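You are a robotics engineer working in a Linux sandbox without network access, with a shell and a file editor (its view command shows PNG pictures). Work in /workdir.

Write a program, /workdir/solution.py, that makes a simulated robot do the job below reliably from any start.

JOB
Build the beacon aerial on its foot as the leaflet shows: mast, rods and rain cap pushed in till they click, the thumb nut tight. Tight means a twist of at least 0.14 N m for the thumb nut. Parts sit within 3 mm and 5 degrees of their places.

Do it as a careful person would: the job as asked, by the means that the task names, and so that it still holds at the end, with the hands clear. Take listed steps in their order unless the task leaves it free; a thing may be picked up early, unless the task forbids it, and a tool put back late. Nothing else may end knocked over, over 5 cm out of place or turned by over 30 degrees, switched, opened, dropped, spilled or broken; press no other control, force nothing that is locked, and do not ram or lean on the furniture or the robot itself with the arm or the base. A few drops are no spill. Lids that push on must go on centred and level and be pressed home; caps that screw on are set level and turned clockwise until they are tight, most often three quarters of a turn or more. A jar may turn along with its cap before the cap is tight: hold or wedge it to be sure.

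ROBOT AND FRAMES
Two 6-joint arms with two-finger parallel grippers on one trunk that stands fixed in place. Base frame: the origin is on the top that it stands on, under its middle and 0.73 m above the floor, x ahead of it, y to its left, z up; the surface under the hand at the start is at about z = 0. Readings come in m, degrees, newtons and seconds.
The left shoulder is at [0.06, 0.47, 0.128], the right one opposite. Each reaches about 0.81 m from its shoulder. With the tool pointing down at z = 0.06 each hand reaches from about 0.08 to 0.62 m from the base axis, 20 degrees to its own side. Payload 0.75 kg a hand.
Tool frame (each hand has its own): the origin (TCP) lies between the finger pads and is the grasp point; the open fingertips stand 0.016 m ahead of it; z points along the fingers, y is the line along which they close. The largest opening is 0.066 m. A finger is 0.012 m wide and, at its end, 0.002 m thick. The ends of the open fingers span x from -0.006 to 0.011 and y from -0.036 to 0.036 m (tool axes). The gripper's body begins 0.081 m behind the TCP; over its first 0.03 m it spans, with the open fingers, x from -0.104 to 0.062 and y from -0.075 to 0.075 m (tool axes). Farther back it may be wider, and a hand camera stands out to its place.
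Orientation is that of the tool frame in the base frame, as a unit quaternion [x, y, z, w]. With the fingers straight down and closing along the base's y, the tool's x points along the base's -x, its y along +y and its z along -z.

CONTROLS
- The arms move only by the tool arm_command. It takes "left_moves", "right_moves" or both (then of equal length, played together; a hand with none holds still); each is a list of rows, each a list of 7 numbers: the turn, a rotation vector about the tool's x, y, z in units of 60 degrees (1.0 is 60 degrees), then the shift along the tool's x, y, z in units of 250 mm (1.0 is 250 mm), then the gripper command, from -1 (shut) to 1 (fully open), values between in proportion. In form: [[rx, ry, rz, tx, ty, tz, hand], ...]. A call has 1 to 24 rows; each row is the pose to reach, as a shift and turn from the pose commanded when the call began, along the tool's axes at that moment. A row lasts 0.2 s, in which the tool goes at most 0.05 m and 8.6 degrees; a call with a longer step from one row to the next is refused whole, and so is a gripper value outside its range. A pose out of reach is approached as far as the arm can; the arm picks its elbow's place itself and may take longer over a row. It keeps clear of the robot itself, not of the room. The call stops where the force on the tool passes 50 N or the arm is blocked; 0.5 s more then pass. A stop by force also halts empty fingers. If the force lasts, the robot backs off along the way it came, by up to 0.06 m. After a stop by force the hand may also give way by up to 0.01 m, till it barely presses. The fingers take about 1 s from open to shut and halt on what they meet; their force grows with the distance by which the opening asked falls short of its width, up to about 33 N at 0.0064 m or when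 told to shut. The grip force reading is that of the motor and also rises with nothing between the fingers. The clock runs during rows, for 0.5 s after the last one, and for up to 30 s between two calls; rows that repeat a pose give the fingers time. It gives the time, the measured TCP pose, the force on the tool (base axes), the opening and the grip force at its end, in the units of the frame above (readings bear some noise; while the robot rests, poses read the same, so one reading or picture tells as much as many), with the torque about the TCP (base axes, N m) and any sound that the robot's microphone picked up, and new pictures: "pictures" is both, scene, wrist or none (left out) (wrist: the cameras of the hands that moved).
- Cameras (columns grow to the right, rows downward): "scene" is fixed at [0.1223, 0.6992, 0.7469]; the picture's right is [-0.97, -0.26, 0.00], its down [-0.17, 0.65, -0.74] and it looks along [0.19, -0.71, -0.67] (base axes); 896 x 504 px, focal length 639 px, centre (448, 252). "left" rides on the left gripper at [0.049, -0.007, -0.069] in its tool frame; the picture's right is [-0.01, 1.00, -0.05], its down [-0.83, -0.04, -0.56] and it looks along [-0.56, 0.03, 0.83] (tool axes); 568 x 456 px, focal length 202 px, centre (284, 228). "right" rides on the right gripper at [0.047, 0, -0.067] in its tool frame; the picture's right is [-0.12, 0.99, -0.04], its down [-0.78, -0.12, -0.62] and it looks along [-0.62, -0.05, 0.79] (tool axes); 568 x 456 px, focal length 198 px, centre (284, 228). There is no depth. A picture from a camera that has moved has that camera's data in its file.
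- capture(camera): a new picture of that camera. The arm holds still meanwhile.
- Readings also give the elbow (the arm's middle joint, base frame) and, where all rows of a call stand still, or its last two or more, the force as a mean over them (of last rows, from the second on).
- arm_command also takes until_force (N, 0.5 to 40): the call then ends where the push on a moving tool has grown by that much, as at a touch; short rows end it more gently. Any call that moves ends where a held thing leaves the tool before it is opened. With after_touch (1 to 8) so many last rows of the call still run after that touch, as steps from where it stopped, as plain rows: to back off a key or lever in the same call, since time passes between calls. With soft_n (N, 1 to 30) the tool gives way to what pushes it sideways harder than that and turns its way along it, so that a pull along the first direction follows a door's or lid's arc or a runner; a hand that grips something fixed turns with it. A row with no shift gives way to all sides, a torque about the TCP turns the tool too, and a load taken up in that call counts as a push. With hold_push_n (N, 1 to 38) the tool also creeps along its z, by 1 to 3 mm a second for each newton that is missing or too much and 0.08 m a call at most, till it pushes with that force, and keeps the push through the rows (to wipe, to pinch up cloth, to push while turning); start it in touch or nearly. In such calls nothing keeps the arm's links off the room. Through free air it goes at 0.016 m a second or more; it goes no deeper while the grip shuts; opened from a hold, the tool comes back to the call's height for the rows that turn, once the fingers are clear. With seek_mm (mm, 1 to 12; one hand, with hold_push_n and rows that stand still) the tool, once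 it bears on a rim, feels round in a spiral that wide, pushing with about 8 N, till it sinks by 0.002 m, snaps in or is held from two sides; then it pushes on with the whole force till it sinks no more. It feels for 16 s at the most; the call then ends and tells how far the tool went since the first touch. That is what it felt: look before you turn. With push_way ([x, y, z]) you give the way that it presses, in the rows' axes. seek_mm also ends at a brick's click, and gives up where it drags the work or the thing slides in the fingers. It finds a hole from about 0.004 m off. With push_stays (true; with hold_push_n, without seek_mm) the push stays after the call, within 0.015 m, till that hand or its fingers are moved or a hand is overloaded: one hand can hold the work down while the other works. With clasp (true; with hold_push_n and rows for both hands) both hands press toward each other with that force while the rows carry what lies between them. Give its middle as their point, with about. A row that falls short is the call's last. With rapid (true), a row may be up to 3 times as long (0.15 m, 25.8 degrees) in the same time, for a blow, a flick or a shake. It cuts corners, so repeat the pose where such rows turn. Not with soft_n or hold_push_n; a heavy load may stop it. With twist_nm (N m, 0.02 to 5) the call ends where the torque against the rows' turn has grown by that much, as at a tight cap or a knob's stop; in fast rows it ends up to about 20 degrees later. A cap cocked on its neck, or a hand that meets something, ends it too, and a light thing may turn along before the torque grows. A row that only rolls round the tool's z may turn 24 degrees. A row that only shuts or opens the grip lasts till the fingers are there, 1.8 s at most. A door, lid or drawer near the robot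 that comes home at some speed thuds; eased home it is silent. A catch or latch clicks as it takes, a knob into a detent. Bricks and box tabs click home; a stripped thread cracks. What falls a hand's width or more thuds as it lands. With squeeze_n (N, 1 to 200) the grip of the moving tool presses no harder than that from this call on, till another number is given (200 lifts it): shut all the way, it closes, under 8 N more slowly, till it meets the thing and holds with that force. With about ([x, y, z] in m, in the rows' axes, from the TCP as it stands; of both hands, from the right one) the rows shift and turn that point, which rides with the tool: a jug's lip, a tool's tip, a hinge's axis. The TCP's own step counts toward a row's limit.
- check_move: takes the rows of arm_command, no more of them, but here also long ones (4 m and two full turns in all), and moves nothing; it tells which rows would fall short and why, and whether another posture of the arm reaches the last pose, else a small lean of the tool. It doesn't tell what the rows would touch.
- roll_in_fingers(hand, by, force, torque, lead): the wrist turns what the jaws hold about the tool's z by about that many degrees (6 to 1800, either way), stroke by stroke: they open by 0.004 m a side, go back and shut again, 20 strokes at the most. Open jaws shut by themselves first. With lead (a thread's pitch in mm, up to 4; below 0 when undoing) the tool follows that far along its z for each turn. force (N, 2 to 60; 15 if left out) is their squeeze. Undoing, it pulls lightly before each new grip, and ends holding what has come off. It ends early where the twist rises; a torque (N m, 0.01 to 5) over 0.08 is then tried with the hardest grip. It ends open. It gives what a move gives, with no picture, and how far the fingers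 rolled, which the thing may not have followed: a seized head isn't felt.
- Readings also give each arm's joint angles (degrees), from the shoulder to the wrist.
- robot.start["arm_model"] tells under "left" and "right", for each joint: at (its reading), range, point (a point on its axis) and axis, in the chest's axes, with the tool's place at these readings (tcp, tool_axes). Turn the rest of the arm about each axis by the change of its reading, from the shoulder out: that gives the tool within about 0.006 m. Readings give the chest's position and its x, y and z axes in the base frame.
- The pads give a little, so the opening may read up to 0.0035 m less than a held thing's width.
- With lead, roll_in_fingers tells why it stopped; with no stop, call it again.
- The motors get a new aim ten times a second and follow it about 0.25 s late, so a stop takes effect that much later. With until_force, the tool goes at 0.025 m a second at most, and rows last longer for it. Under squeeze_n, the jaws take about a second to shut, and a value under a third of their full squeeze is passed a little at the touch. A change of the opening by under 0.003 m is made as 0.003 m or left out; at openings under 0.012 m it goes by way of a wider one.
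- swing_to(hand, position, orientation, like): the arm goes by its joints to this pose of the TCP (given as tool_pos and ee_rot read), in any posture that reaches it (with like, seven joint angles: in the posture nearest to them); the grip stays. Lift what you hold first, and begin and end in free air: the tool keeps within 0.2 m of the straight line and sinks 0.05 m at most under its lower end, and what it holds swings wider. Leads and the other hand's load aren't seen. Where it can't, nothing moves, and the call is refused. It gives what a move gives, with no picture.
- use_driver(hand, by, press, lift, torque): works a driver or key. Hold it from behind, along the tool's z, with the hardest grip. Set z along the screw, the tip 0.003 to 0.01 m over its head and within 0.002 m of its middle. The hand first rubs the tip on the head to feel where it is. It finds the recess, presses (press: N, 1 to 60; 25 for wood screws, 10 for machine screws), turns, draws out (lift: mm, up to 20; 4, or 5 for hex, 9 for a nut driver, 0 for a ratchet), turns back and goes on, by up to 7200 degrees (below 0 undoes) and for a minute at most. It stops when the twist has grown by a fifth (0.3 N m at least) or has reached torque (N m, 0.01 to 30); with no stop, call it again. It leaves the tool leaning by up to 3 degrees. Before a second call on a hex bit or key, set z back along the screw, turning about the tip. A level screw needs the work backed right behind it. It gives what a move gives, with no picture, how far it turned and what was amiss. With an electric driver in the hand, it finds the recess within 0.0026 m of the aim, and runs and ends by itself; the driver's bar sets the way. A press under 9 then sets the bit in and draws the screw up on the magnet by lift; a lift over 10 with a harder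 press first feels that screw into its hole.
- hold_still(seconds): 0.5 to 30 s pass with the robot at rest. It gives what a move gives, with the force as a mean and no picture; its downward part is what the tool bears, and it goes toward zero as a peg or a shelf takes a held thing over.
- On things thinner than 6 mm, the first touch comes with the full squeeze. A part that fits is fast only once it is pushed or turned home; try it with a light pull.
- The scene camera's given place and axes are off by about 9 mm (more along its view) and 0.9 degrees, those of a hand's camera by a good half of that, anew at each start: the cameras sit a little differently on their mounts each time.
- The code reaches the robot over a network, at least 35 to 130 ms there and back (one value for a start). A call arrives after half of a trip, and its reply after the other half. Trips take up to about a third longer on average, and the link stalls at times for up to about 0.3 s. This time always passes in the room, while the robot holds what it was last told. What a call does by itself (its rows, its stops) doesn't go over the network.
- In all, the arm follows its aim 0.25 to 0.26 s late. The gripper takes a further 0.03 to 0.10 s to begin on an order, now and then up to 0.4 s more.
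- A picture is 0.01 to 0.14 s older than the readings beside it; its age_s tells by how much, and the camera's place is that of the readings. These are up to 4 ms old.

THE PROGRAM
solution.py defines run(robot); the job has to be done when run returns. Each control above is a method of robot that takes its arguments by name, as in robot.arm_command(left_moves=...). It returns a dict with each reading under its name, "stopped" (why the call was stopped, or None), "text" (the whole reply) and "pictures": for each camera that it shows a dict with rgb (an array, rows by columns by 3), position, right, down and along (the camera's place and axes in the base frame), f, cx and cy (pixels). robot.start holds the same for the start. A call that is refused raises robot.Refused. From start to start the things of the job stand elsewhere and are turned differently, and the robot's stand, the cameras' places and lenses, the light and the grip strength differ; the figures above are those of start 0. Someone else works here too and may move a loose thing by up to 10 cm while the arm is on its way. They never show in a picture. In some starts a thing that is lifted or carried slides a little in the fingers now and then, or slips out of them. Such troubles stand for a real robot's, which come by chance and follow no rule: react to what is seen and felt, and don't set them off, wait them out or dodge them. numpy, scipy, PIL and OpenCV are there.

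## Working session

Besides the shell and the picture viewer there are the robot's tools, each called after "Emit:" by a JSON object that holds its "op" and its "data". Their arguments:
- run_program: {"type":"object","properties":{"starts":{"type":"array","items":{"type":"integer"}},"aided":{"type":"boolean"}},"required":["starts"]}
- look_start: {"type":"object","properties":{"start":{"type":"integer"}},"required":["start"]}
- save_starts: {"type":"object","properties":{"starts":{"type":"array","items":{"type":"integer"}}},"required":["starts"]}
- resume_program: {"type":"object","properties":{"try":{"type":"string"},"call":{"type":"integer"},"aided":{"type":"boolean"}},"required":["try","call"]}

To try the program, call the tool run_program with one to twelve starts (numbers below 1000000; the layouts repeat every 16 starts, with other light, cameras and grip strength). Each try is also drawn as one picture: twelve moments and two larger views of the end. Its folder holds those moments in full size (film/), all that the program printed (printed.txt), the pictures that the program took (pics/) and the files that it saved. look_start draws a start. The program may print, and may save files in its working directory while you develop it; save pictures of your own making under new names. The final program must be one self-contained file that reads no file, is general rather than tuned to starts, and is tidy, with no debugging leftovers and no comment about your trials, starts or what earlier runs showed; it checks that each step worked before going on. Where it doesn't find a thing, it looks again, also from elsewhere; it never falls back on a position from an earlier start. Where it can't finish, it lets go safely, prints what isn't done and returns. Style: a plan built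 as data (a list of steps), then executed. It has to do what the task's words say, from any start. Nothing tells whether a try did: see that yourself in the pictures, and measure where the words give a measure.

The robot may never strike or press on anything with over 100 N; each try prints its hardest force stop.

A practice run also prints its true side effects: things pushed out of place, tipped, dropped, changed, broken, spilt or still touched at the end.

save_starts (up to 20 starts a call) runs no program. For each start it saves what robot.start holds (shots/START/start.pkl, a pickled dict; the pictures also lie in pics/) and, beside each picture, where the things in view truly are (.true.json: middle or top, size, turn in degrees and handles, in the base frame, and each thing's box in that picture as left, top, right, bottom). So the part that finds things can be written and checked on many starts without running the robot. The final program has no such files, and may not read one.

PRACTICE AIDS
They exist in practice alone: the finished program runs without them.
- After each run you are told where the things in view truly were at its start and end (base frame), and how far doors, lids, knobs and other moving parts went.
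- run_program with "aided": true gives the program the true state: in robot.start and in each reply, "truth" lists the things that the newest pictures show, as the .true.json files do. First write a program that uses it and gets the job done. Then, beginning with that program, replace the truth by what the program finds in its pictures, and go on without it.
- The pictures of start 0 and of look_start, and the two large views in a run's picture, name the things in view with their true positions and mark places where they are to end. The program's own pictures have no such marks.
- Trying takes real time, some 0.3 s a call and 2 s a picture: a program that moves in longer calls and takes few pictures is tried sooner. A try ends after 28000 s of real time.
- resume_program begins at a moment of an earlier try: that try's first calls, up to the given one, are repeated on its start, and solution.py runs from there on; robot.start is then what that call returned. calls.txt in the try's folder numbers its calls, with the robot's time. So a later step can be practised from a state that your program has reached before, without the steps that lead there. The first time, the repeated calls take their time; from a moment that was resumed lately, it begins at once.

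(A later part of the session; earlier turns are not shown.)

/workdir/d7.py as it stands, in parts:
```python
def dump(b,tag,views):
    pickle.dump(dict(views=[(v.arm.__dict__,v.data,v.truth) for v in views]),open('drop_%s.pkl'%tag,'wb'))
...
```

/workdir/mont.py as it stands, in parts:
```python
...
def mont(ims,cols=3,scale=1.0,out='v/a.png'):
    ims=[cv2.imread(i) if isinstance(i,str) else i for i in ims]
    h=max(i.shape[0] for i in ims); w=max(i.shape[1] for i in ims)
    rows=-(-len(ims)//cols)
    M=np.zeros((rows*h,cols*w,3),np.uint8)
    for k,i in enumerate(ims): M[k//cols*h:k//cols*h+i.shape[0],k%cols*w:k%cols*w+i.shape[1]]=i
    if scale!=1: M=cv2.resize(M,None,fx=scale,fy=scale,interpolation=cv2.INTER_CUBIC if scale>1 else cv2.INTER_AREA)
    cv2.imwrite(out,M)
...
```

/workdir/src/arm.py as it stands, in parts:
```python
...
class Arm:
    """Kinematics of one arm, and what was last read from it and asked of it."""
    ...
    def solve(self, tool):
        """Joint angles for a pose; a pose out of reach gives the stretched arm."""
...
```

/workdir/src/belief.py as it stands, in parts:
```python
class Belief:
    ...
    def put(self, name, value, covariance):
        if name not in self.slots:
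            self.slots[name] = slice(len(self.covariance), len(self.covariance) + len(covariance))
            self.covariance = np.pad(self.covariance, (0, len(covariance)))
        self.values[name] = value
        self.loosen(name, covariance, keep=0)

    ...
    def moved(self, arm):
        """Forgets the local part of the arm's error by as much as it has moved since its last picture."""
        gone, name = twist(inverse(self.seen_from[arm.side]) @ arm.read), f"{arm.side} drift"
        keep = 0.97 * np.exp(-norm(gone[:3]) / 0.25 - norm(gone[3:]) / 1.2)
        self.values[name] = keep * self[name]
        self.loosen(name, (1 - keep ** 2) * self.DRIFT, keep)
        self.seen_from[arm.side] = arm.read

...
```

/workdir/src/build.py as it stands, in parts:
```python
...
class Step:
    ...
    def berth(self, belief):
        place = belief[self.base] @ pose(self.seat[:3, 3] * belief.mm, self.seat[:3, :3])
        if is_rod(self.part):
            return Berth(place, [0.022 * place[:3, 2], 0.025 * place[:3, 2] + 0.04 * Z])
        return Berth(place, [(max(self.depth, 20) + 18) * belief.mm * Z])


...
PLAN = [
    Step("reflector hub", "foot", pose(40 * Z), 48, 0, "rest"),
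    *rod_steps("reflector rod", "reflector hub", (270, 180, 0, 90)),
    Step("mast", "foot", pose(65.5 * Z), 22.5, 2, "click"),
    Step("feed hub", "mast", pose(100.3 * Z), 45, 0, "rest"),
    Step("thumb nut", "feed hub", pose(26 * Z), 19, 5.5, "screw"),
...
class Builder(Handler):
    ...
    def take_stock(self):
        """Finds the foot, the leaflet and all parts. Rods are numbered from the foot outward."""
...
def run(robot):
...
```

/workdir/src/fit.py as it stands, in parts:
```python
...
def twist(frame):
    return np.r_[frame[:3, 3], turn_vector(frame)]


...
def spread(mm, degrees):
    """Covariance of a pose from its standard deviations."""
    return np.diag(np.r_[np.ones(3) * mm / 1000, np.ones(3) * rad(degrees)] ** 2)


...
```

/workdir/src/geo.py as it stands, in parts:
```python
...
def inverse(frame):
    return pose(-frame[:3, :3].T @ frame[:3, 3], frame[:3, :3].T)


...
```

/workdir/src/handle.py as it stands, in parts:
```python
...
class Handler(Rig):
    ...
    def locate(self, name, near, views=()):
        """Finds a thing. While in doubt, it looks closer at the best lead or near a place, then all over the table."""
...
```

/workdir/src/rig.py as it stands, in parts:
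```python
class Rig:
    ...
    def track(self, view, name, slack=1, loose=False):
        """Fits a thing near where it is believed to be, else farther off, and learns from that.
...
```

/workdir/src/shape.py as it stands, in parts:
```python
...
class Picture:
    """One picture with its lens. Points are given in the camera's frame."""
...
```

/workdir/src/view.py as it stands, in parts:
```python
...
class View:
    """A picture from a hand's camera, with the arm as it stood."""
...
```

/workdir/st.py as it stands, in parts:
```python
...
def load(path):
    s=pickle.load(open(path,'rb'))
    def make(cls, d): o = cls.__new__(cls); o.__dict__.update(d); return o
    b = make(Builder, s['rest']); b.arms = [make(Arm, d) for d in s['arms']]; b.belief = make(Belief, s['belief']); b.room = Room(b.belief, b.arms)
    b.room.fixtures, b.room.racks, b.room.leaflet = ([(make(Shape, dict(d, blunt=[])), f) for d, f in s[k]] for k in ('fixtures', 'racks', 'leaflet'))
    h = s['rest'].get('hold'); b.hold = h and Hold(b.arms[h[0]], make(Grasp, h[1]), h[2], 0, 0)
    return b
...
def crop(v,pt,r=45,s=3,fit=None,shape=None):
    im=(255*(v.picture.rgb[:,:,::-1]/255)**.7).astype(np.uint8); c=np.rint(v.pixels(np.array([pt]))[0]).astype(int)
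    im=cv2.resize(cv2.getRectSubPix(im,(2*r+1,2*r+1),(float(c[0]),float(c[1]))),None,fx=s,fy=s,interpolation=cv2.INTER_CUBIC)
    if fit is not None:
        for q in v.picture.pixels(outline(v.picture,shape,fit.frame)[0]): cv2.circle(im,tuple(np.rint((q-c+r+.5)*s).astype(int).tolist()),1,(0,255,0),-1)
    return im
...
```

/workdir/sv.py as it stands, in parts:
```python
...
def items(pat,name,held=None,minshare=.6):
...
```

Emit:
{"op": "run_program", "data": {"starts": [208,225,242,259,276,293]}}

```text
start 208: the program ran to its end; ended at 1327 s after 861 calls; force stops 0; side effects: none; picture: runs/038_start208/film.png
truly, at the start (base frame, m): reflector hub middle [0.485, 0.046, 0.012], turned -117.0 degrees; feed hub middle [0.221, 0.179, 0.015], turned -105.0 degrees; aerial mast middle [0.445, -0.064, 0.079], turned 28.0 degrees; reflector rod middle [0.443, 0.33, 0.023], turned -116.0 degrees; reflector rod middle [0.425, 0.294, 0.023], turned -116.0 degrees; reflector rod middle [0.408, 0.259, 0.023], turned -116.0 degrees; reflector rod middle [0.39, 0.223, 0.023], turned -116.0 degrees; dipole rod middle [0.256, -0.205, 0.023], turned -111.0 degrees; dipole rod middle [0.242, -0.242, 0.023], turned -111.0 degrees; dipole rod middle [0.227, -0.279, 0.023], turned -111.0 degrees; dipole rod middle [0.213, -0.316, 0.023], turned -111.0 degrees; thumb nut middle [0.34, -0.022, 0.007], turned -41.0 degrees; rain cap middle [0.242, -0.034, 0.015], turned 131.0 degrees; mast block middle [0.445, -0.064, 0.01], turned -61.0 degrees; reflector rod rack middle [0.427, 0.272, 0.012], turned -116.0 degrees; dipole rod rack middle [0.254, -0.268, 0.012], turned -111.0 degrees
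truly, at the end (base frame, m): reflector hub middle [0.292, 0.037, 0.052], turned 131.0 degrees; feed hub middle [0.292, 0.037, 0.18], turned 40.0 degrees; aerial mast middle [0.292, 0.037, 0.137], turned 40.0 degrees; reflector rod middle [0.226, 0.113, 0.052], turned 41.0 degrees; reflector rod middle [0.368, 0.103, 0.052], turned -49.0 degrees; reflector rod middle [0.215, -0.029, 0.052], turned 131.0 degrees; reflector rod middle [0.357, -0.039, 0.052], turned -139.0 degrees; dipole rod middle [0.361, 0.095, 0.177], turned -50.0 degrees; dipole rod middle [0.233, 0.107, 0.177], turned 40.0 degrees; dipole rod middle [0.35, -0.033, 0.177], turned -140.0 degrees; dipole rod middle [0.222, -0.021, 0.177], turned 130.0 degrees; rain cap middle [0.292, 0.037, 0.205], turned -178.0 degrees; dipole rod rack middle [0.253, -0.271, 0.012], turned -111.0 degrees; reflector rod rack middle [0.427, 0.271, 0.012], turned -116.0 degrees
The aerial is built.

start 225: the program ran to its end; ended at 1308 s after 827 calls; force stops 0; side effects: none; picture: runs/038_start225/film.png
truly, at the start (base frame, m): reflector hub middle [0.534, -0.024, 0.011], turned -170.0 degrees; feed hub middle [0.349, -0.418, 0.014], turned 119.0 degrees; aerial mast middle [0.441, -0.223, 0.079], turned 154.0 degrees; reflector rod middle [0.452, 0.279, 0.022], turned -99.0 degrees; reflector rod middle [0.446, 0.24, 0.022], turned -99.0 degrees; reflector rod middle [0.439, 0.201, 0.022], turned -99.0 degrees; reflector rod middle [0.433, 0.161, 0.022], turned -99.0 degrees; dipole rod middle [0.202, -0.252, 0.022], turned -74.0 degrees; dipole rod middle [0.213, -0.291, 0.022], turned -74.0 degrees; dipole rod middle [0.224, -0.329, 0.022], turned -74.0 degrees; dipole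 rod middle [0.234, -0.368, 0.022], turned -74.0 degrees; thumb nut middle [0.471, -0.06, 0.006], turned -3.0 degrees; rain cap middle [0.248, -0.044, 0.014], turned -124.0 degrees; mast block middle [0.441, -0.223, 0.009], turned -115.0 degrees; reflector rod rack middle [0.454, 0.218, 0.011], turned -99.0 degrees; dipole rod rack middle [0.239, -0.304, 0.011], turned -74.0 degrees
truly, at the end (base frame, m): reflector hub middle [0.314, -0.092, 0.051], turned -142.0 degrees; feed hub middle [0.314, -0.092, 0.18], turned -143.0 degrees; aerial mast middle [0.314, -0.092, 0.137], turned -143.0 degrees; reflector rod middle [0.251, -0.012, 0.051], turned 38.0 degrees; reflector rod middle [0.394, -0.029, 0.051], turned -52.0 degrees; reflector rod middle [0.234, -0.155, 0.051], turned 128.0 degrees; reflector rod middle [0.377, -0.172, 0.051], turned -142.0 degrees; dipole rod middle [0.388, -0.037, 0.177], turned -53.0 degrees; dipole rod middle [0.259, -0.019, 0.177], turned 37.0 degrees; dipole rod middle [0.369, -0.165, 0.177], turned -143.0 degrees; dipole rod middle [0.241, -0.147, 0.177], turned 127.0 degrees; thumb nut middle [0.314, -0.092, 0.198], turned 41.0 degrees; rain cap middle [0.314, -0.092, 0.206], turned -46.0 degrees; dipole rod rack middle [0.239, -0.305, 0.011], turned -74.0 degrees; mast block middle [0.439, -0.225, 0.009], turned -116.0 degrees; reflector rod rack middle [0.454, 0.219, 0.011], turned -99.0 degrees
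The aerial is built.

start 242: the program ran to its end; ended at 1072 s after 573 calls; force stops 0; side effects: none; picture: runs/038_start242/film.png
truly, at the start (base frame, m): reflector hub middle [0.102, 0.291, 0.004], turned 155.0 degrees; feed hub middle [0.508, 0.064, 0.007], turned -81.0 degrees; aerial mast middle [0.399, -0.071, 0.07], turned 122.0 degrees; reflector rod middle [0.406, 0.305, 0.015], turned -127.0 degrees; reflector rod middle [0.382, 0.274, 0.015], turned -127.0 degrees; reflector rod middle [0.358, 0.242, 0.015], turned -127.0 degrees; reflector rod middle [0.334, 0.211, 0.015], turned -127.0 degrees; dipole rod middle [0.308, -0.313, 0.015], turned -81.0 degrees; dipole rod middle [0.314, -0.352, 0.015], turned -81.0 degrees; dipole rod middle [0.321, -0.391, 0.015], turned -81.0 degrees; dipole rod middle [0.327, -0.43, 0.015], turned -81.0 degrees; thumb nut middle [0.095, 0.188, -0.001], turned 33.0 degrees; rain cap middle [0.27, 0.1, 0.006], turned -47.0 degrees; mast block middle [0.399, -0.071, 0.002], turned -49.0 degrees; reflector rod rack middle [0.379, 0.251, 0.003], turned -127.0 degrees; leaflet middle [0.655, 0.022, 0.124], turned -92.0 degrees
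truly, at the end (base frame, m): reflector hub middle [0.296, -0.025, 0.043], turned -46.0 degrees; feed hub middle [0.447, 0.088, 0.016], turned -82.0 degrees; aerial mast middle [0.296, -0.025, 0.128], turned 132.0 degrees; reflector rod middle [0.226, 0.047, 0.043], turned 44.0 degrees; reflector rod middle [0.368, 0.045, 0.043], turned -46.0 degrees; reflector rod middle [0.224, -0.095, 0.043], turned 134.0 degrees; reflector rod middle [0.366, -0.097, 0.043], turned -136.0 degrees; dipole rod middle [0.308, -0.313, 0.015], turned -81.0 degrees; dipole rod middle [0.314, -0.352, 0.015], turned -81.0 degrees; dipole rod middle [0.321, -0.391, 0.015], turned -81.0 degrees; dipole rod middle [0.327, -0.43, 0.015], turned -81.0 degrees; thumb nut middle [0.095, 0.188, -0.001], turned 33.0 degrees; rain cap middle [0.27, 0.1, 0.006], turned -47.0 degrees; dipole rod rack middle [0.338, -0.368, 0.003], turned -81.0 degrees; reflector rod rack middle [0.379, 0.251, 0.003], turned -127.0 degrees
Trouble: the left arm stopped: stopped in row 5 (left hand): the held thing left the tool; the commanded pose is now the measured one.
Trouble: the feed hub could not be taken up.
Trouble: the feed hub could not be taken up.
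Trouble: the feed hub could not be taken up.
Trouble: the feed hub could not be taken up.
Trouble: the feed hub could not be taken up.
Not done: feed hub, thumb nut, dipole rod 1, dipole rod 2, dipole rod 3, dipole rod 4, rain cap.

start 259: the program ran to its end; ended at 1508 s after 975 calls; force stops 1, the hardest at 62 N; side effects: none; picture: runs/038_start259/film.png
truly, at the start (base frame, m): reflector hub middle [0.22, 0.291, 0.005], turned -147.0 degrees; feed hub middle [0.412, -0.011, 0.008], turned -42.0 degrees; aerial mast middle [0.334, -0.141, 0.069], turned 129.0 degrees; reflector rod middle [0.363, 0.378, 0.016], turned -93.0 degrees; reflector rod middle [0.361, 0.34, 0.016], turned -93.0 degrees; reflector rod middle [0.359, 0.303, 0.016], turned -93.0 degrees; reflector rod middle [0.357, 0.266, 0.016], turned -93.0 degrees; dipole rod middle [0.263, -0.261, 0.01], turned -126.0 degrees; dipole rod middle [0.24, -0.291, 0.01], turned -126.0 degrees; dipole rod middle [0.219, -0.322, 0.011], turned -126.0 degrees; dipole rod middle [0.196, -0.352, 0.011], turned -126.0 degrees; thumb nut middle [0.162, 0.139, 0.001], turned -139.0 degrees; rain cap middle [0.278, 0.116, 0.008], turned 150.0 degrees; dipole rod rack middle [0.297, -0.34, 0.005], turned -129.0 degrees; reflector rod rack middle [0.371, 0.321, 0.005], turned -93.0 degrees; mast block middle [0.334, -0.141, 0.003], turned -132.0 degrees
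truly, at the end (base frame, m): reflector hub middle [0.297, 0.019, 0.043], turned 41.0 degrees; feed hub middle [0.297, 0.019, 0.164], turned -50.0 degrees; aerial mast middle [0.297, 0.019, 0.123], turned 41.0 degrees; reflector rod middle [0.234, 0.091, 0.043], turned 41.0 degrees; reflector rod middle [0.369, 0.082, 0.043], turned -49.0 degrees; reflector rod middle [0.225, -0.044, 0.043], turned 131.0 degrees; reflector rod middle [0.36, -0.053, 0.043], turned -139.0 degrees; dipole rod middle [0.364, 0.074, 0.161], turned -50.0 degrees; dipole rod middle [0.242, 0.086, 0.161], turned 40.0 degrees; dipole rod middle [0.352, -0.047, 0.161], turned -140.0 degrees; dipole rod middle [0.231, -0.036, 0.161], turned 130.0 degrees; rain cap middle [0.297, 0.019, 0.188], turned -112.0 degrees; dipole rod rack middle [0.297, -0.34, 0.005], turned -129.0 degrees; reflector rod rack middle [0.371, 0.322, 0.005], turned -93.0 degrees
Trouble: the dipole rod 3 is not home.
Trouble: the dipole rod 4 could not be taken up.
Trouble: the dipole rod 4 could not be taken up.
Trouble: the right arm stopped: stopped in row 2 (right hand): the force on the tool passed its limit at 62 N (the readings are from after the stop); the commanded pose is now the measured one.
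The aerial is built.

start 276: the program ran to its end; ended at 1106 s after 715 calls; force stops 0; side effects: none; picture: runs/038_start276/film.png
truly, at the start (base frame, m): reflector hub middle [0.179, 0.117, 0.006], turned 131.0 degrees; feed hub middle [0.426, -0.083, 0.009], turned -119.0 degrees; aerial mast middle [0.332, -0.073, 0.072], turned -75.0 degrees; reflector rod middle [0.374, 0.352, 0.017], turned -128.0 degrees; reflector rod middle [0.35, 0.321, 0.017], turned -128.0 degrees; reflector rod middle [0.326, 0.291, 0.017], turned -128.0 degrees; reflector rod middle [0.302, 0.26, 0.017], turned -128.0 degrees; dipole rod middle [0.196, -0.165, 0.017], turned -77.0 degrees; dipole rod middle [0.204, -0.203, 0.017], turned -77.0 degrees; dipole rod middle [0.213, -0.241, 0.017], turned -77.0 degrees; dipole rod middle [0.221, -0.279, 0.017], turned -77.0 degrees; thumb nut middle [0.382, 0.084, 0.002], turned -124.0 degrees; rain cap middle [0.236, -0.088, 0.009], turned 66.0 degrees; mast block middle [0.332, -0.073, 0.004], turned -84.0 degrees; reflector rod rack middle [0.347, 0.299, 0.006], turned -128.0 degrees; dipole rod rack middle [0.229, -0.218, 0.006], turned -77.0 degrees
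truly, at the end (base frame, m): reflector hub middle [0.29, 0.106, 0.045], turned 128.0 degrees; feed hub middle [0.291, 0.106, 0.17], turned -52.0 degrees; aerial mast middle [0.291, 0.105, 0.128], turned -52.0 degrees; reflector rod middle [0.23, 0.183, 0.045], turned 38.0 degrees; reflector rod middle [0.368, 0.166, 0.045], turned -52.0 degrees; reflector rod middle [0.213, 0.045, 0.045], turned 128.0 degrees; reflector rod middle [0.351, 0.028, 0.045], turned -142.0 degrees; dipole rod middle [0.36, 0.161, 0.167], turned -52.0 degrees; dipole rod middle [0.236, 0.176, 0.167], turned 38.0 degrees; dipole rod middle [0.345, 0.036, 0.167], turned -142.0 degrees; dipole rod middle [0.221, 0.051, 0.167], turned 128.0 degrees; rain cap middle [0.291, 0.106, 0.195], turned -4.0 degrees; reflector rod rack middle [0.347, 0.299, 0.006], turned -128.0 degrees; dipole rod rack middle [0.229, -0.219, 0.006], turned -79.0 degrees
The aerial is built.

start 293: the program ran to its end; ended at 1580 s after 1051 calls; force stops 0; side effects: none; picture: runs/038_start293/film.png
truly, at the start (base frame, m): reflector hub middle [0.432, 0.194, 0.009], turned -63.0 degrees; feed hub middle [0.467, -0.227, 0.012], turned -68.0 degrees; aerial mast middle [0.45, -0.044, 0.076], turned -73.0 degrees; reflector rod middle [0.216, 0.399, 0.02], turned -63.0 degrees; reflector rod middle [0.234, 0.363, 0.02], turned -63.0 degrees; reflector rod middle [0.252, 0.328, 0.02], turned -63.0 degrees; reflector rod middle [0.271, 0.293, 0.02], turned -63.0 degrees; dipole rod middle [0.283, -0.228, 0.02], turned -115.0 degrees; dipole rod middle [0.266, -0.263, 0.02], turned -115.0 degrees; dipole rod middle [0.249, -0.299, 0.02], turned -115.0 degrees; dipole rod middle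 [0.232, -0.335, 0.02], turned -115.0 degrees; thumb nut middle [0.258, 0.159, 0.004], turned -116.0 degrees; rain cap middle [0.273, -0.039, 0.011], turned 28.0 degrees; mast block middle [0.45, -0.044, 0.007], turned -82.0 degrees; reflector rod rack middle [0.253, 0.351, 0.008], turned -63.0 degrees; dipole rod rack middle [0.277, -0.29, 0.008], turned -115.0 degrees
truly, at the end (base frame, m): reflector hub middle [0.374, 0.04, 0.048], turned 136.0 degrees; feed hub middle [0.374, 0.04, 0.176], turned 43.0 degrees; aerial mast middle [0.374, 0.04, 0.133], turned -46.0 degrees; reflector rod middle [0.301, 0.109, 0.048], turned 46.0 degrees; reflector rod middle [0.444, 0.113, 0.048], turned -44.0 degrees; reflector rod middle [0.305, -0.033, 0.048], turned 136.0 degrees; reflector rod middle [0.447, -0.03, 0.048], turned -134.0 degrees; dipole rod middle [0.441, 0.102, 0.173], turned -47.0 degrees; dipole rod middle [0.312, 0.106, 0.173], turned 43.0 degrees; dipole rod middle [0.437, -0.026, 0.173], turned -137.0 degrees; dipole rod middle [0.308, -0.022, 0.173], turned 133.0 degrees; rain cap middle [0.374, 0.04, 0.202], turned -79.0 degrees; reflector rod rack middle [0.252, 0.354, 0.008], turned -63.0 degrees; dipole rod rack middle [0.274, -0.294, 0.008], turned -116.0 degrees
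The aerial is built.
```

View /workdir/runs/038_start242/film.png

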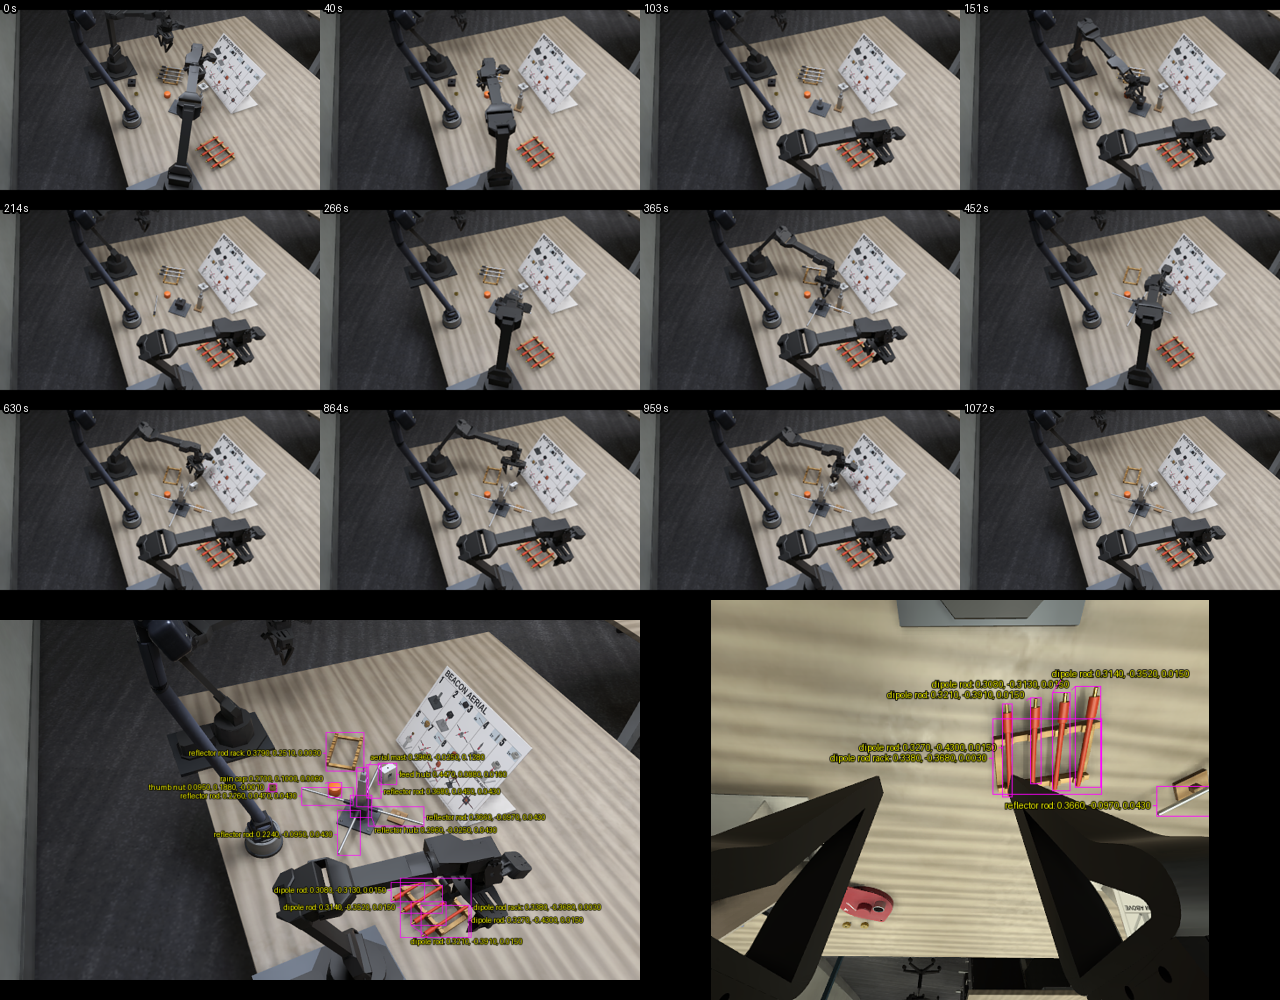

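```bash
cd /workdir && ls runs/038_start242 runs/038_start242/pics | head -30; ls runs/038_start242/pics | wc -l; cat dbg.py d1.py lg.sh; cat st.py | head -80
```

```text
runs/038_start242:
calls.txt
film
film.png
pics
printed.txt
solution.py

runs/038_start242/pics:
000_left.json
000_left.png
000_right.json
000_right.png
000_scene.json
000_scene.png
004_left.json
004_left.png
006_left.json
006_left.png
009_left.json
009_left.png
011_left.json
011_left.png
014_left.json
014_left.png
016_left.json
016_left.png
020_right.json
020_right.png
023_right.json
384


# ---- development hooks
import pickle, base64, zlib, traceback
np.set_printoptions(precision=1, suppress=True, linewidth=200)
_log = open('log.txt', 'w'); _n = [0]; _t = [0]; _views = []; _truth = [[]]
def note(*a): print('[%d %.0fs]' % (_n[0], _t[0]), *a, file=_log, flush=True)
_take = Rig.take
def _take2(self, reply):
    _n[0] += 1; _t[0] = reply['time_s']
    if reply.get('pictures'): _truth[0] = reply.get('truth', [])
    extra = [l for l in reply['text'].split('\n') if l.strip() and not l.startswith(('time_s', 'left_', 'right_', 'chest', 'stops so far')) and 'icture' not in l and 'joints allow' not in l]
    if extra: note('TEXT', extra)
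    return _take(self, reply)
Rig.take = _take2
_last = [None]
def report(b, tag, step):
    d = b.offset(step); note(tag, step.part, d[:3, 3] * 1e3, np.degrees(turn_vector(d @ nearest_spin(step.part, d, np.eye(4)))))
def truth_of(name): return [(t['yaw'], t['foot_top_z'][0]) for t in _truth[0] if t['name'] == name]
_track = Rig.track
def _track2(self, view, name, *a, **k):
    ok = _track(self, view, name, *a, **k); shape, guess, f, bl = _last[0]; d = twist(inverse(guess) @ f.frame); p = view.picture
    note('  track', name, 'ok' if ok else 'NO', '%.2f/%d' % (f.share, f.count), d[:3] * 1e3, np.degrees(d[3:]), 's %.3f' % self.belief['size'][0])
    if not hasattr(view, 'im'):
        view.im = cv2.resize((255 * (p.rgb[:, :, ::-1] / 255) ** .7).astype(np.uint8), None, fx=2, fy=2, interpolation=cv2.INTER_CUBIC)
        view.rec = dict(data=view.data, mount=view.arm.mount, width=view.arm.width, holds=view.arm.holds, side=view.arm.side, fits={}, truth=_truth[0])
    for q in p.pixels(outline(p, shape, f.frame, bl)[0]): cv2.circle(view.im, tuple(np.rint(q * 2 + .5).astype(int).tolist()), 1, (0, 255, 0) if ok else (0, 0, 255), -1)
    view.rec['fits'][name] = dict(frame=f.frame, guess=guess, share=f.share, size=f.size, blockers=[(s.solids, fr) for s, fr in bl]); view.rec['camera'] = view.camera
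    cv2.imwrite('o%04d.jpg' % view.n, view.im); pickle.dump(view.rec, open('v%04d.pkl' % view.n, 'wb'))
    return ok
Rig.track = _track2
_vinit = View.__init__
def _vinit2(self, belief, arm, data): _vinit(self, belief, arm, data); self.data = data; self.n = _n[0]
View.__init__ = _vinit2
def checkpoint(b, index):
    plain = lambda bodies: [(s.__dict__, f) for s, f in bodies]
    rest = {k: v for k, v in b.__dict__.items() if k not in ('robot', 'arms', 'belief', 'room', 'views', 'hold')}
    rest['hold'] = b.hold and (b.arms.index(b.hold.arm), b.hold.grasp.__dict__, b.hold.spin)
    pickle.dump(dict(n=_n[0], index=index, arms=[a.__dict__ for a in b.arms], belief=b.belief.__dict__, fixtures=plain(b.room.fixtures), racks=plain(b.room.racks), leaflet=plain(b.room.leaflet), rest=rest), open('state%d.pkl' % index, 'wb'))
    note('CHECKPOINT', index)
def restore(robot, blob):
    s = pickle.loads(zlib.decompress(base64.b64decode(blob)))
    def make(cls, d): o = cls.__new__(cls); o.__dict__.update(d); return o
    b = make(Builder, s['rest']); b.robot = robot; b.arms = [make(Arm, {**Arm(d['side'], pickle.loads(MODEL)).__dict__, **d}) for d in s['arms']]; b.belief = make(Belief, s['belief']); b.room = Room(b.belief, b.arms)
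    b.room.fixtures, b.room.racks, b.room.leaflet = ([(make(Shape, dict(d, blunt=[])), f) for d, f in s[k]] for k in ('fixtures', 'racks', 'leaflet')); _n[0] = s['n']
    h = s['rest'].get('hold'); b.hold = h and Hold(b.arms[h[0]], make(Grasp, h[1]), h[2], 0, 0)
    for a in b.arms: old = a.read; a.take(robot.start); note('restore off', (a.read - old)[:3, 3] * 1e3)
    return b, s['index']
_play = Rig.play; _moves = []
def _play2(self, arm, poses, **k):
    try: return _play(self, arm, poses, **k)
    finally:
        _moves.append(dict(n=_n[0], side=arm.side, cmd=arm.solve(poses[-1]), q=arm.solve(arm.read), angles=arm.angles, force=arm.force, rows=len(poses), holds=arm.holds, read=arm.read))
        if len(_moves) % 20 == 0 or len(_moves) < 90: pickle.dump(_moves, open('moves.pkl', 'wb'))
Rig.play = _play2
def run(robot):
    if STATE: b,i0=restore(robot,STATE); i0=b.__dict__.get('at',i0)
    else: b=Builder(robot); i0=None
    try:
        if i0 is None: b.take_stock(); b.at=-1; checkpoint(b,99); i0=-1
        if i0<0:
            way=b.in_the_way(); note('ASIDE',way)
            for name in way: b.persist(b.set_aside,name)
        for i in range(max(i0,0),13):
            if i!=i0: b.clicked=False
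            b.at=i; checkpoint(b,i)
            if not b.persist(b.mount,PLAN[i]): note('FAILED',i); break
        else: note('ALL DONE'); b.at=13; checkpoint(b,13)
    except Trouble as t: note('FAILED',t)
    b.stand_back()
#!/bin/bash
# digest: only what is unusual
for d in "$@"; do echo "== $d"; grep -A30 CRASH $d/log.txt | tail -8; grep "ASIDE\|TRY.*False\|TROUBLE\|FAILED\|DONE\|LOCATED\|CLOSER\|PRESS\|STROKE\|TEXT\|route\|strain\|leap\| NO " $d/log.txt | grep -v "heard: snap\|torque grew\|TRY \(reflector hub\|feed hub\|thumb nut\).* gap -\?[0-7]\.[0-9] \|spare -[0-9]$" | sed 's/; the commanded pose is now the measured one//' | cut -c1-150 | head -${N:-40}; done
# load a checkpoint offline
import sys,pickle,time,glob
exec(''.join(open('src/%s.py'%m).read() for m in 'geo shape fit parts arm belief view room paths grasps rig handle build'.split()))
np.set_printoptions(precision=1, suppress=True, linewidth=200)
def note(*a): pass
def load(path):
    s=pickle.load(open(path,'rb'))
    def make(cls, d): o = cls.__new__(cls); o.__dict__.update(d); return o
    b = make(Builder, s['rest']); b.arms = [make(Arm, d) for d in s['arms']]; b.belief = make(Belief, s['belief']); b.room = Room(b.belief, b.arms)
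    b.room.fixtures, b.room.racks, b.room.leaflet = ([(make(Shape, dict(d, blunt=[])), f) for d, f in s[k]] for k in ('fixtures', 'racks', 'leaflet'))
    h = s['rest'].get('hold'); b.hold = h and Hold(b.arms[h[0]], make(Grasp, h[1]), h[2], 0, 0)
    return b
def worst(R,arm,tool,opening,carrying=False,but=()):
    pts,room=arm.body(tool,opening); lab=['finger']*84+['hand']*len(HAND_POINTS)+['cam']*len(CAMERA_POINTS)+['fore']*12
    if carrying: l=apply(tool@R.belief[arm.holds],R.belief.shape(arm.holds).edges(X,.006)[0]); pts=np.vstack([pts,l]); room=np.pad(room,(0,len(l))); lab+=['load']*len(l)
    names=['polebase','pole','baseL','baseR','block','leaflet']+[n for n in R.belief.things if n!=arm.holds and n not in but]
    out=[(round(float((s.distance(apply(inverse(f),pts))-room).min()*1e3)),n,lab[(s.distance(apply(inverse(f),pts))-room).argmin()]) for n,(s,f) in zip(names,R.bodies(but))]
    return min(out)
def drop_views(b,path):
    out=[]
    for ad,data,truth in pickle.load(open(path,'rb'))['views']:
        a=Arm.__new__(Arm); a.__dict__.update(ad); v=View(b.belief,a,data); v.truth=truth; out.append(v)
    return out
def truth_in(views,name):
    return next((t for v in views for t in v.truth if name in t['name'] and 'block' not in t['name']),None)
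def crop(v,pt,r=45,s=3,fit=None,shape=None):
    im=(255*(v.picture.rgb[:,:,::-1]/255)**.7).astype(np.uint8); c=np.rint(v.pixels(np.array([pt]))[0]).astype(int)
    im=cv2.resize(cv2.getRectSubPix(im,(2*r+1,2*r+1),(float(c[0]),float(c[1]))),None,fx=s,fy=s,interpolation=cv2.INTER_CUBIC)
    if fit is not None:
        for q in v.picture.pixels(outline(v.picture,shape,fit.frame)[0]): cv2.circle(im,tuple(np.rint((q-c+r+.5)*s).astype(int).tolist()),1,(0,255,0),-1)
    return im
DROPS=['thumb nut','rain cap','feed hub','reflector hub','mast']
```

```bash
cd /workdir && head -3 runs/038_start242/calls.txt | cut -c1-250; grep -n "left the tool" runs/038_start242/calls.txt | cut -c1-200; ls runs/038_start242/pics/*.png | sed 's/.*\///' | tr '\n' ' ' | sed 's/\.png//g; s/_left/L/g; s/_right/R/g' | cut -c1-1500; cat mont.py
```

```text
1 4.9 s arm_command
2 7.6 s arm_command
3 8.4 s arm_command
000L 000R 000_scene 004L 006L 009L 011L 014L 016L 020R 023R 025R 028R 030R 033R 036R 038R 041R 047L 049L 051L 056L 060L 062L 065L 102L 105L 107L 109L 114L 116L 134R 136R 139R 149R 152R 155R 159R 176R 180L 182L 184L 188L 191L 195L 198L 220L 222L 224L 227L 231L 233L 237L 239L 253L 256L 259L 261L 265L 269L 271L 274L 293L 297R 299R 302R 306R 308R 310R 314R 339R 345L 348L 350L 359L 366L 368L 370L 372L 374L 376L 380R 382R 384R 386R 388R 390R 395L 397L 399L 401L 403L 405L 408L 410L 412L 414L 416L 418L 420L 422L 425L 427L 429L 431L 433L 435L 437L 439L 442L 444L 446L 448L 452L 454L 456L 458L 461L 463L 465L 467L 469L 471L 473L 475L 477L 479L 482L 484L 486L 490L 492L 494L 496L 498L 500L 503L 505L 507L 509L 511L 513L 515L 517L 519L 521L 523L 526L 528L 530L 532L 534L 536L 538L 540L 542L 547L 549L 551L 553L 555L 557L 559L 561L 563L 565L 567L 570L 572L 574L 576L 578L 580L 582L 584L 586L 588L 590L 595L 597L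 599L 601L 603L 605L 607L 609L 611L 613L 615L 617L 619L 622L 
import sys,cv2,numpy as np,glob
def mont(ims,cols=3,scale=1.0,out='v/a.png'):
    ims=[cv2.imread(i) if isinstance(i,str) else i for i in ims]
    h=max(i.shape[0] for i in ims); w=max(i.shape[1] for i in ims)
    rows=-(-len(ims)//cols)
    M=np.zeros((rows*h,cols*w,3),np.uint8)
    for k,i in enumerate(ims): M[k//cols*h:k//cols*h+i.shape[0],k%cols*w:k%cols*w+i.shape[1]]=i
    if scale!=1: M=cv2.resize(M,None,fx=scale,fy=scale,interpolation=cv2.INTER_CUBIC if scale>1 else cv2.INTER_AREA)
    cv2.imwrite(out,M)
if __name__=='__main__':
    ims=[]
    for f in sys.argv[3:]:
        i=cv2.imread(f); cv2.putText(i,f.split('/')[-1][:-4],(3,14),0,.5,(0,255,255),1); ims.append(i)
    mont(ims,int(sys.argv[1]),float(sys.argv[2]))
```

```bash
cd /workdir && rm -f v/a.png; P=runs/038_start242/pics; python3 mont.py 3 0.9 $P/359_left.png $P/395_left.png $P/397_left.png $P/399_left.png $P/401_left.png $P/403_left.png $P/405_left.png $P/408_left.png $P/410_left.png
```

```text
(no output)
```

View /workdir/v/a.png

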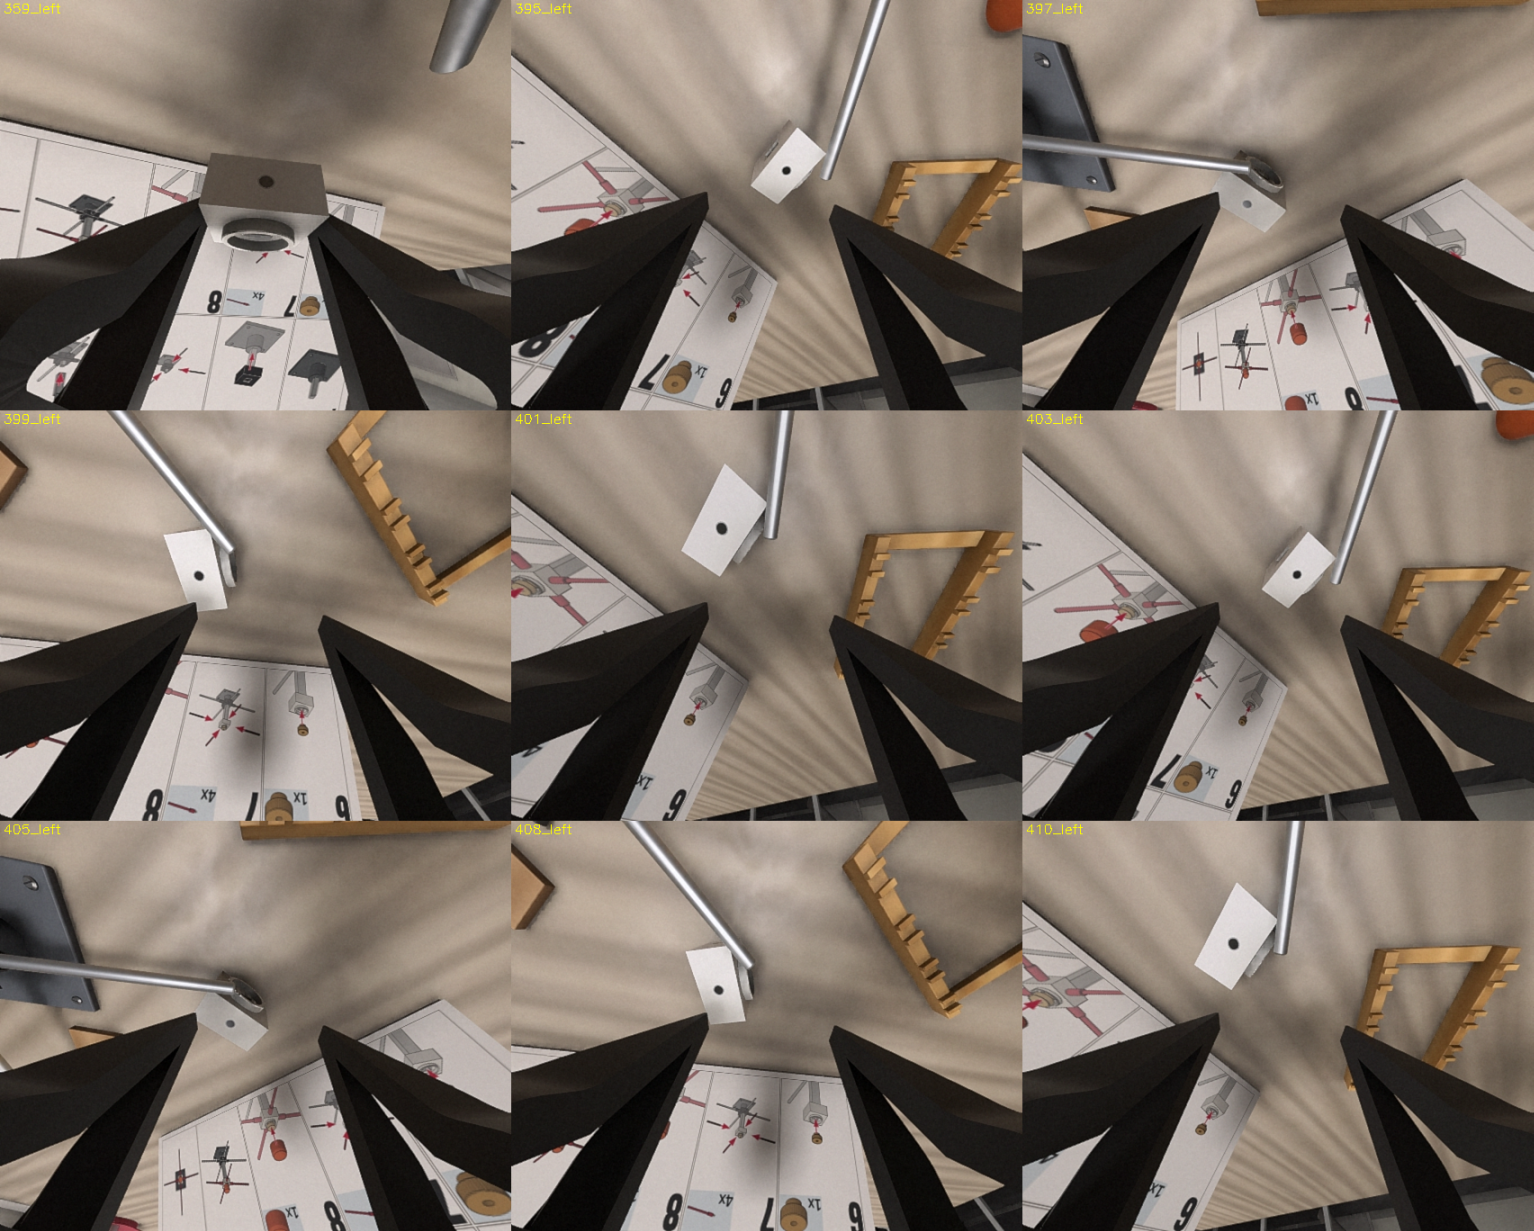

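```bash
cd /workdir && cat runs/038_start242/pics/401_left.json | head -c 700; echo; cat > rp.py <<'E'
# offline replay of the pictures of a final-build run
exec(open('st.py').read())
import json
from mont import mont
_last=[None]
def pic(run,n,side):
    d=json.load(open(f'{run}/pics/{n:03d}_{side}.json')); d['rgb']=cv2.imread(f'{run}/pics/{n:03d}_{side}.png')[:,:,::-1].copy(); return d
E
python3 - <<'E'
import pickle
s=pickle.load(open('/workdir/shots/4/start.pkl','rb')); print({k:(v if k!='rgb' else 0) for k,v in s['pictures']['left'].items()})
E
```

```text
{"position": [0.4225, 0.0908, 0.1511], "right": [-0.7878, 0.6142, 0.0477], "down": [0.5268, 0.6316, 0.5688], "along": [0.3192, 0.4732, -0.8211], "f": 191.5, "cx": 284.0, "cy": 228.0, "age_s": 0.027}
{'position': array([0.3417, 0.3316, 0.3097]), 'right': array([-0.0011,  0.9998,  0.0175]), 'down': array([ 0.8091, -0.0093,  0.5876]), 'along': array([ 0.5877,  0.0148, -0.8089]), 'f': 221.8, 'cx': 284.0, 'cy': 228.0, 'age_s': 0.014, 'rgb': 0}
```

Emit:
{"op": "save_starts", "data": {"starts": [242,259]}}

```text
shots/242: start.pkl, pics/000_scene.true.json, pics/000_right.true.json, pics/000_left.true.json
shots/259: start.pkl, pics/000_scene.true.json, pics/000_right.true.json, pics/000_left.true.json
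```

```bash
cd /workdir && cat >> rp.py <<'E'
class Replay(Builder):
    def __init__(self,run):
        self.run=run; k=run.split('start')[-1]
        class R: start=pickle.load(open(f'shots/{k}/start.pkl','rb'))
        self.stated={a:inverse(Arm(a,R.start).read)@Picture(R.start['pictures'][a]).stated for a in ('left','right')}
        super().__init__(R)
        self.list=sorted((int(f.split('/')[-1].split('_')[0]),f.split('_')[-1][:-4]) for f in glob.glob(run+'/pics/*.png') if 'scene' not in f and '/000_' not in f); self.i=0
    def seek(self,n): self.i=[m for m,_ in self.list].index(n)
    def next(self,width=0.066):
        n,side=self.list[self.i]; self.i+=1; d=pic(self.run,n,side); a=self.arms[side=='right']
        a.read=Picture(d).stated@inverse(self.stated[side]); a.angles=a.solve(a.read); a.width=width; self.belief.moved(a)
        v=View(self.belief,a,d); v.n=n; return v
    def views_from(self,spots,lowest):
        vs=[self.next() for _ in spots]; print('views',[v.n for v in vs]); return vs
def note(*a): print(*a)
E
cat > an70.py <<'E'
exec(open('rp.py').read())
b=Replay('runs/038_start242'); b.take_stock(); B=b.belief
for s in PLAN[:6]: B.put(s.part,s.berth(B).place,spread(1,1))
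pickle.dump(B.__dict__,open('b242.pkl','wb'))
b.seek(395); ims=[]
for r in range(3):
    b.locate('feed hub',np.array([.447,.088,0])); print(B['feed hub'][:3]*[100,100,100,1000])
    v=b.next(); ok=b.track(v,'feed hub',3,True); sh,g,f,bl=_last[0]; print(v.n,ok,f.share,f.count,twist(inverse(g)@f.frame)*[1e3,1e3,1e3,57,57,57])
    ims.append(crop(v,B['feed hub'][:3,3],80,3,f,sh))
mont(ims)
E
rm -f v/a.png; python3 an70.py
```

```text
views [4, 6, 9, 11, 14, 16, 20, 23, 25, 28, 30, 33]
  found foot 0 [291.6 -41.6  -3.7] 3.10 0
  found mast 0 [405.2 -73.1   6.2] 1.59 0
  found reflector rod 1 90.5 [295.3 292.8  20.5] 1.27 0
  found reflector rod 2 90.5 [344.1 356.5  17.5] 1.33 0
  found reflector rod 3 90.5 [318.6 324.9  20.1] 1.24 0
  found reflector rod 4 90.5 [270.8 260.7  22.7] 1.09 0
  found dipole rod 1 90.5 [ 240.  -326.1   17.3] 1.44 0
  found dipole rod 2 90.5 [ 243.6 -363.4   24.6] 1.06 0
  found dipole rod 3 90.5 [ 252.3 -403.    19.3] 0.70 0
views [36, 38, 41]
LOCATED dipole rod 4 90.5 [ 260.3 -442.5   20. ] 1.67 1
  found reflector hub 0 [108.8 289.7   0.1] 1.15 0
  found feed hub 0 [510.1  64.5   3. ] 1.21 0
  found thumb nut 0 [100.8 188.6 -14.4] 0.92 0
  found rain cap 0 [277.7  96.3  -2.6] 3.00 0
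views [395, 397, 399]
LOCATED feed hub 90 [457.5  71.5  24.3] 0.46 1
[[   0.1  -97.3  -22.9  458. ]
 [   0.   -22.9   97.3   72.5]
 [-100.    -0.1   -0.    24.4]]
401 True 0.9254658385093167 149 [-0.7  1.  -1.1  0.4  0.6  1.6]
views [403, 405, 408]
LOCATED feed hub 90 [457.5  71.5  24.7] 0.36 1
[[  -0.   -97.4  -22.5  457.6]
 [  -0.   -22.5   97.4   72.4]
 [-100.     0.    -0.    24.4]]
410 True 0.9547325102880658 232 [-0.2 -0.2 -0.6 -0.  -0.3 -0.2]
views [412, 414, 416]
LOCATED feed hub 90 [457.6  71.9  25. ] 0.78 1
[[  -0.1  -97.4  -22.7  457.7]
 [   0.   -22.7   97.4   72. ]
 [-100.     0.     0.    24.5]]
418 True 0.6905829596412556 154 [ 0.5 -0.   1.4  0.1  0.4 -0.3]
```

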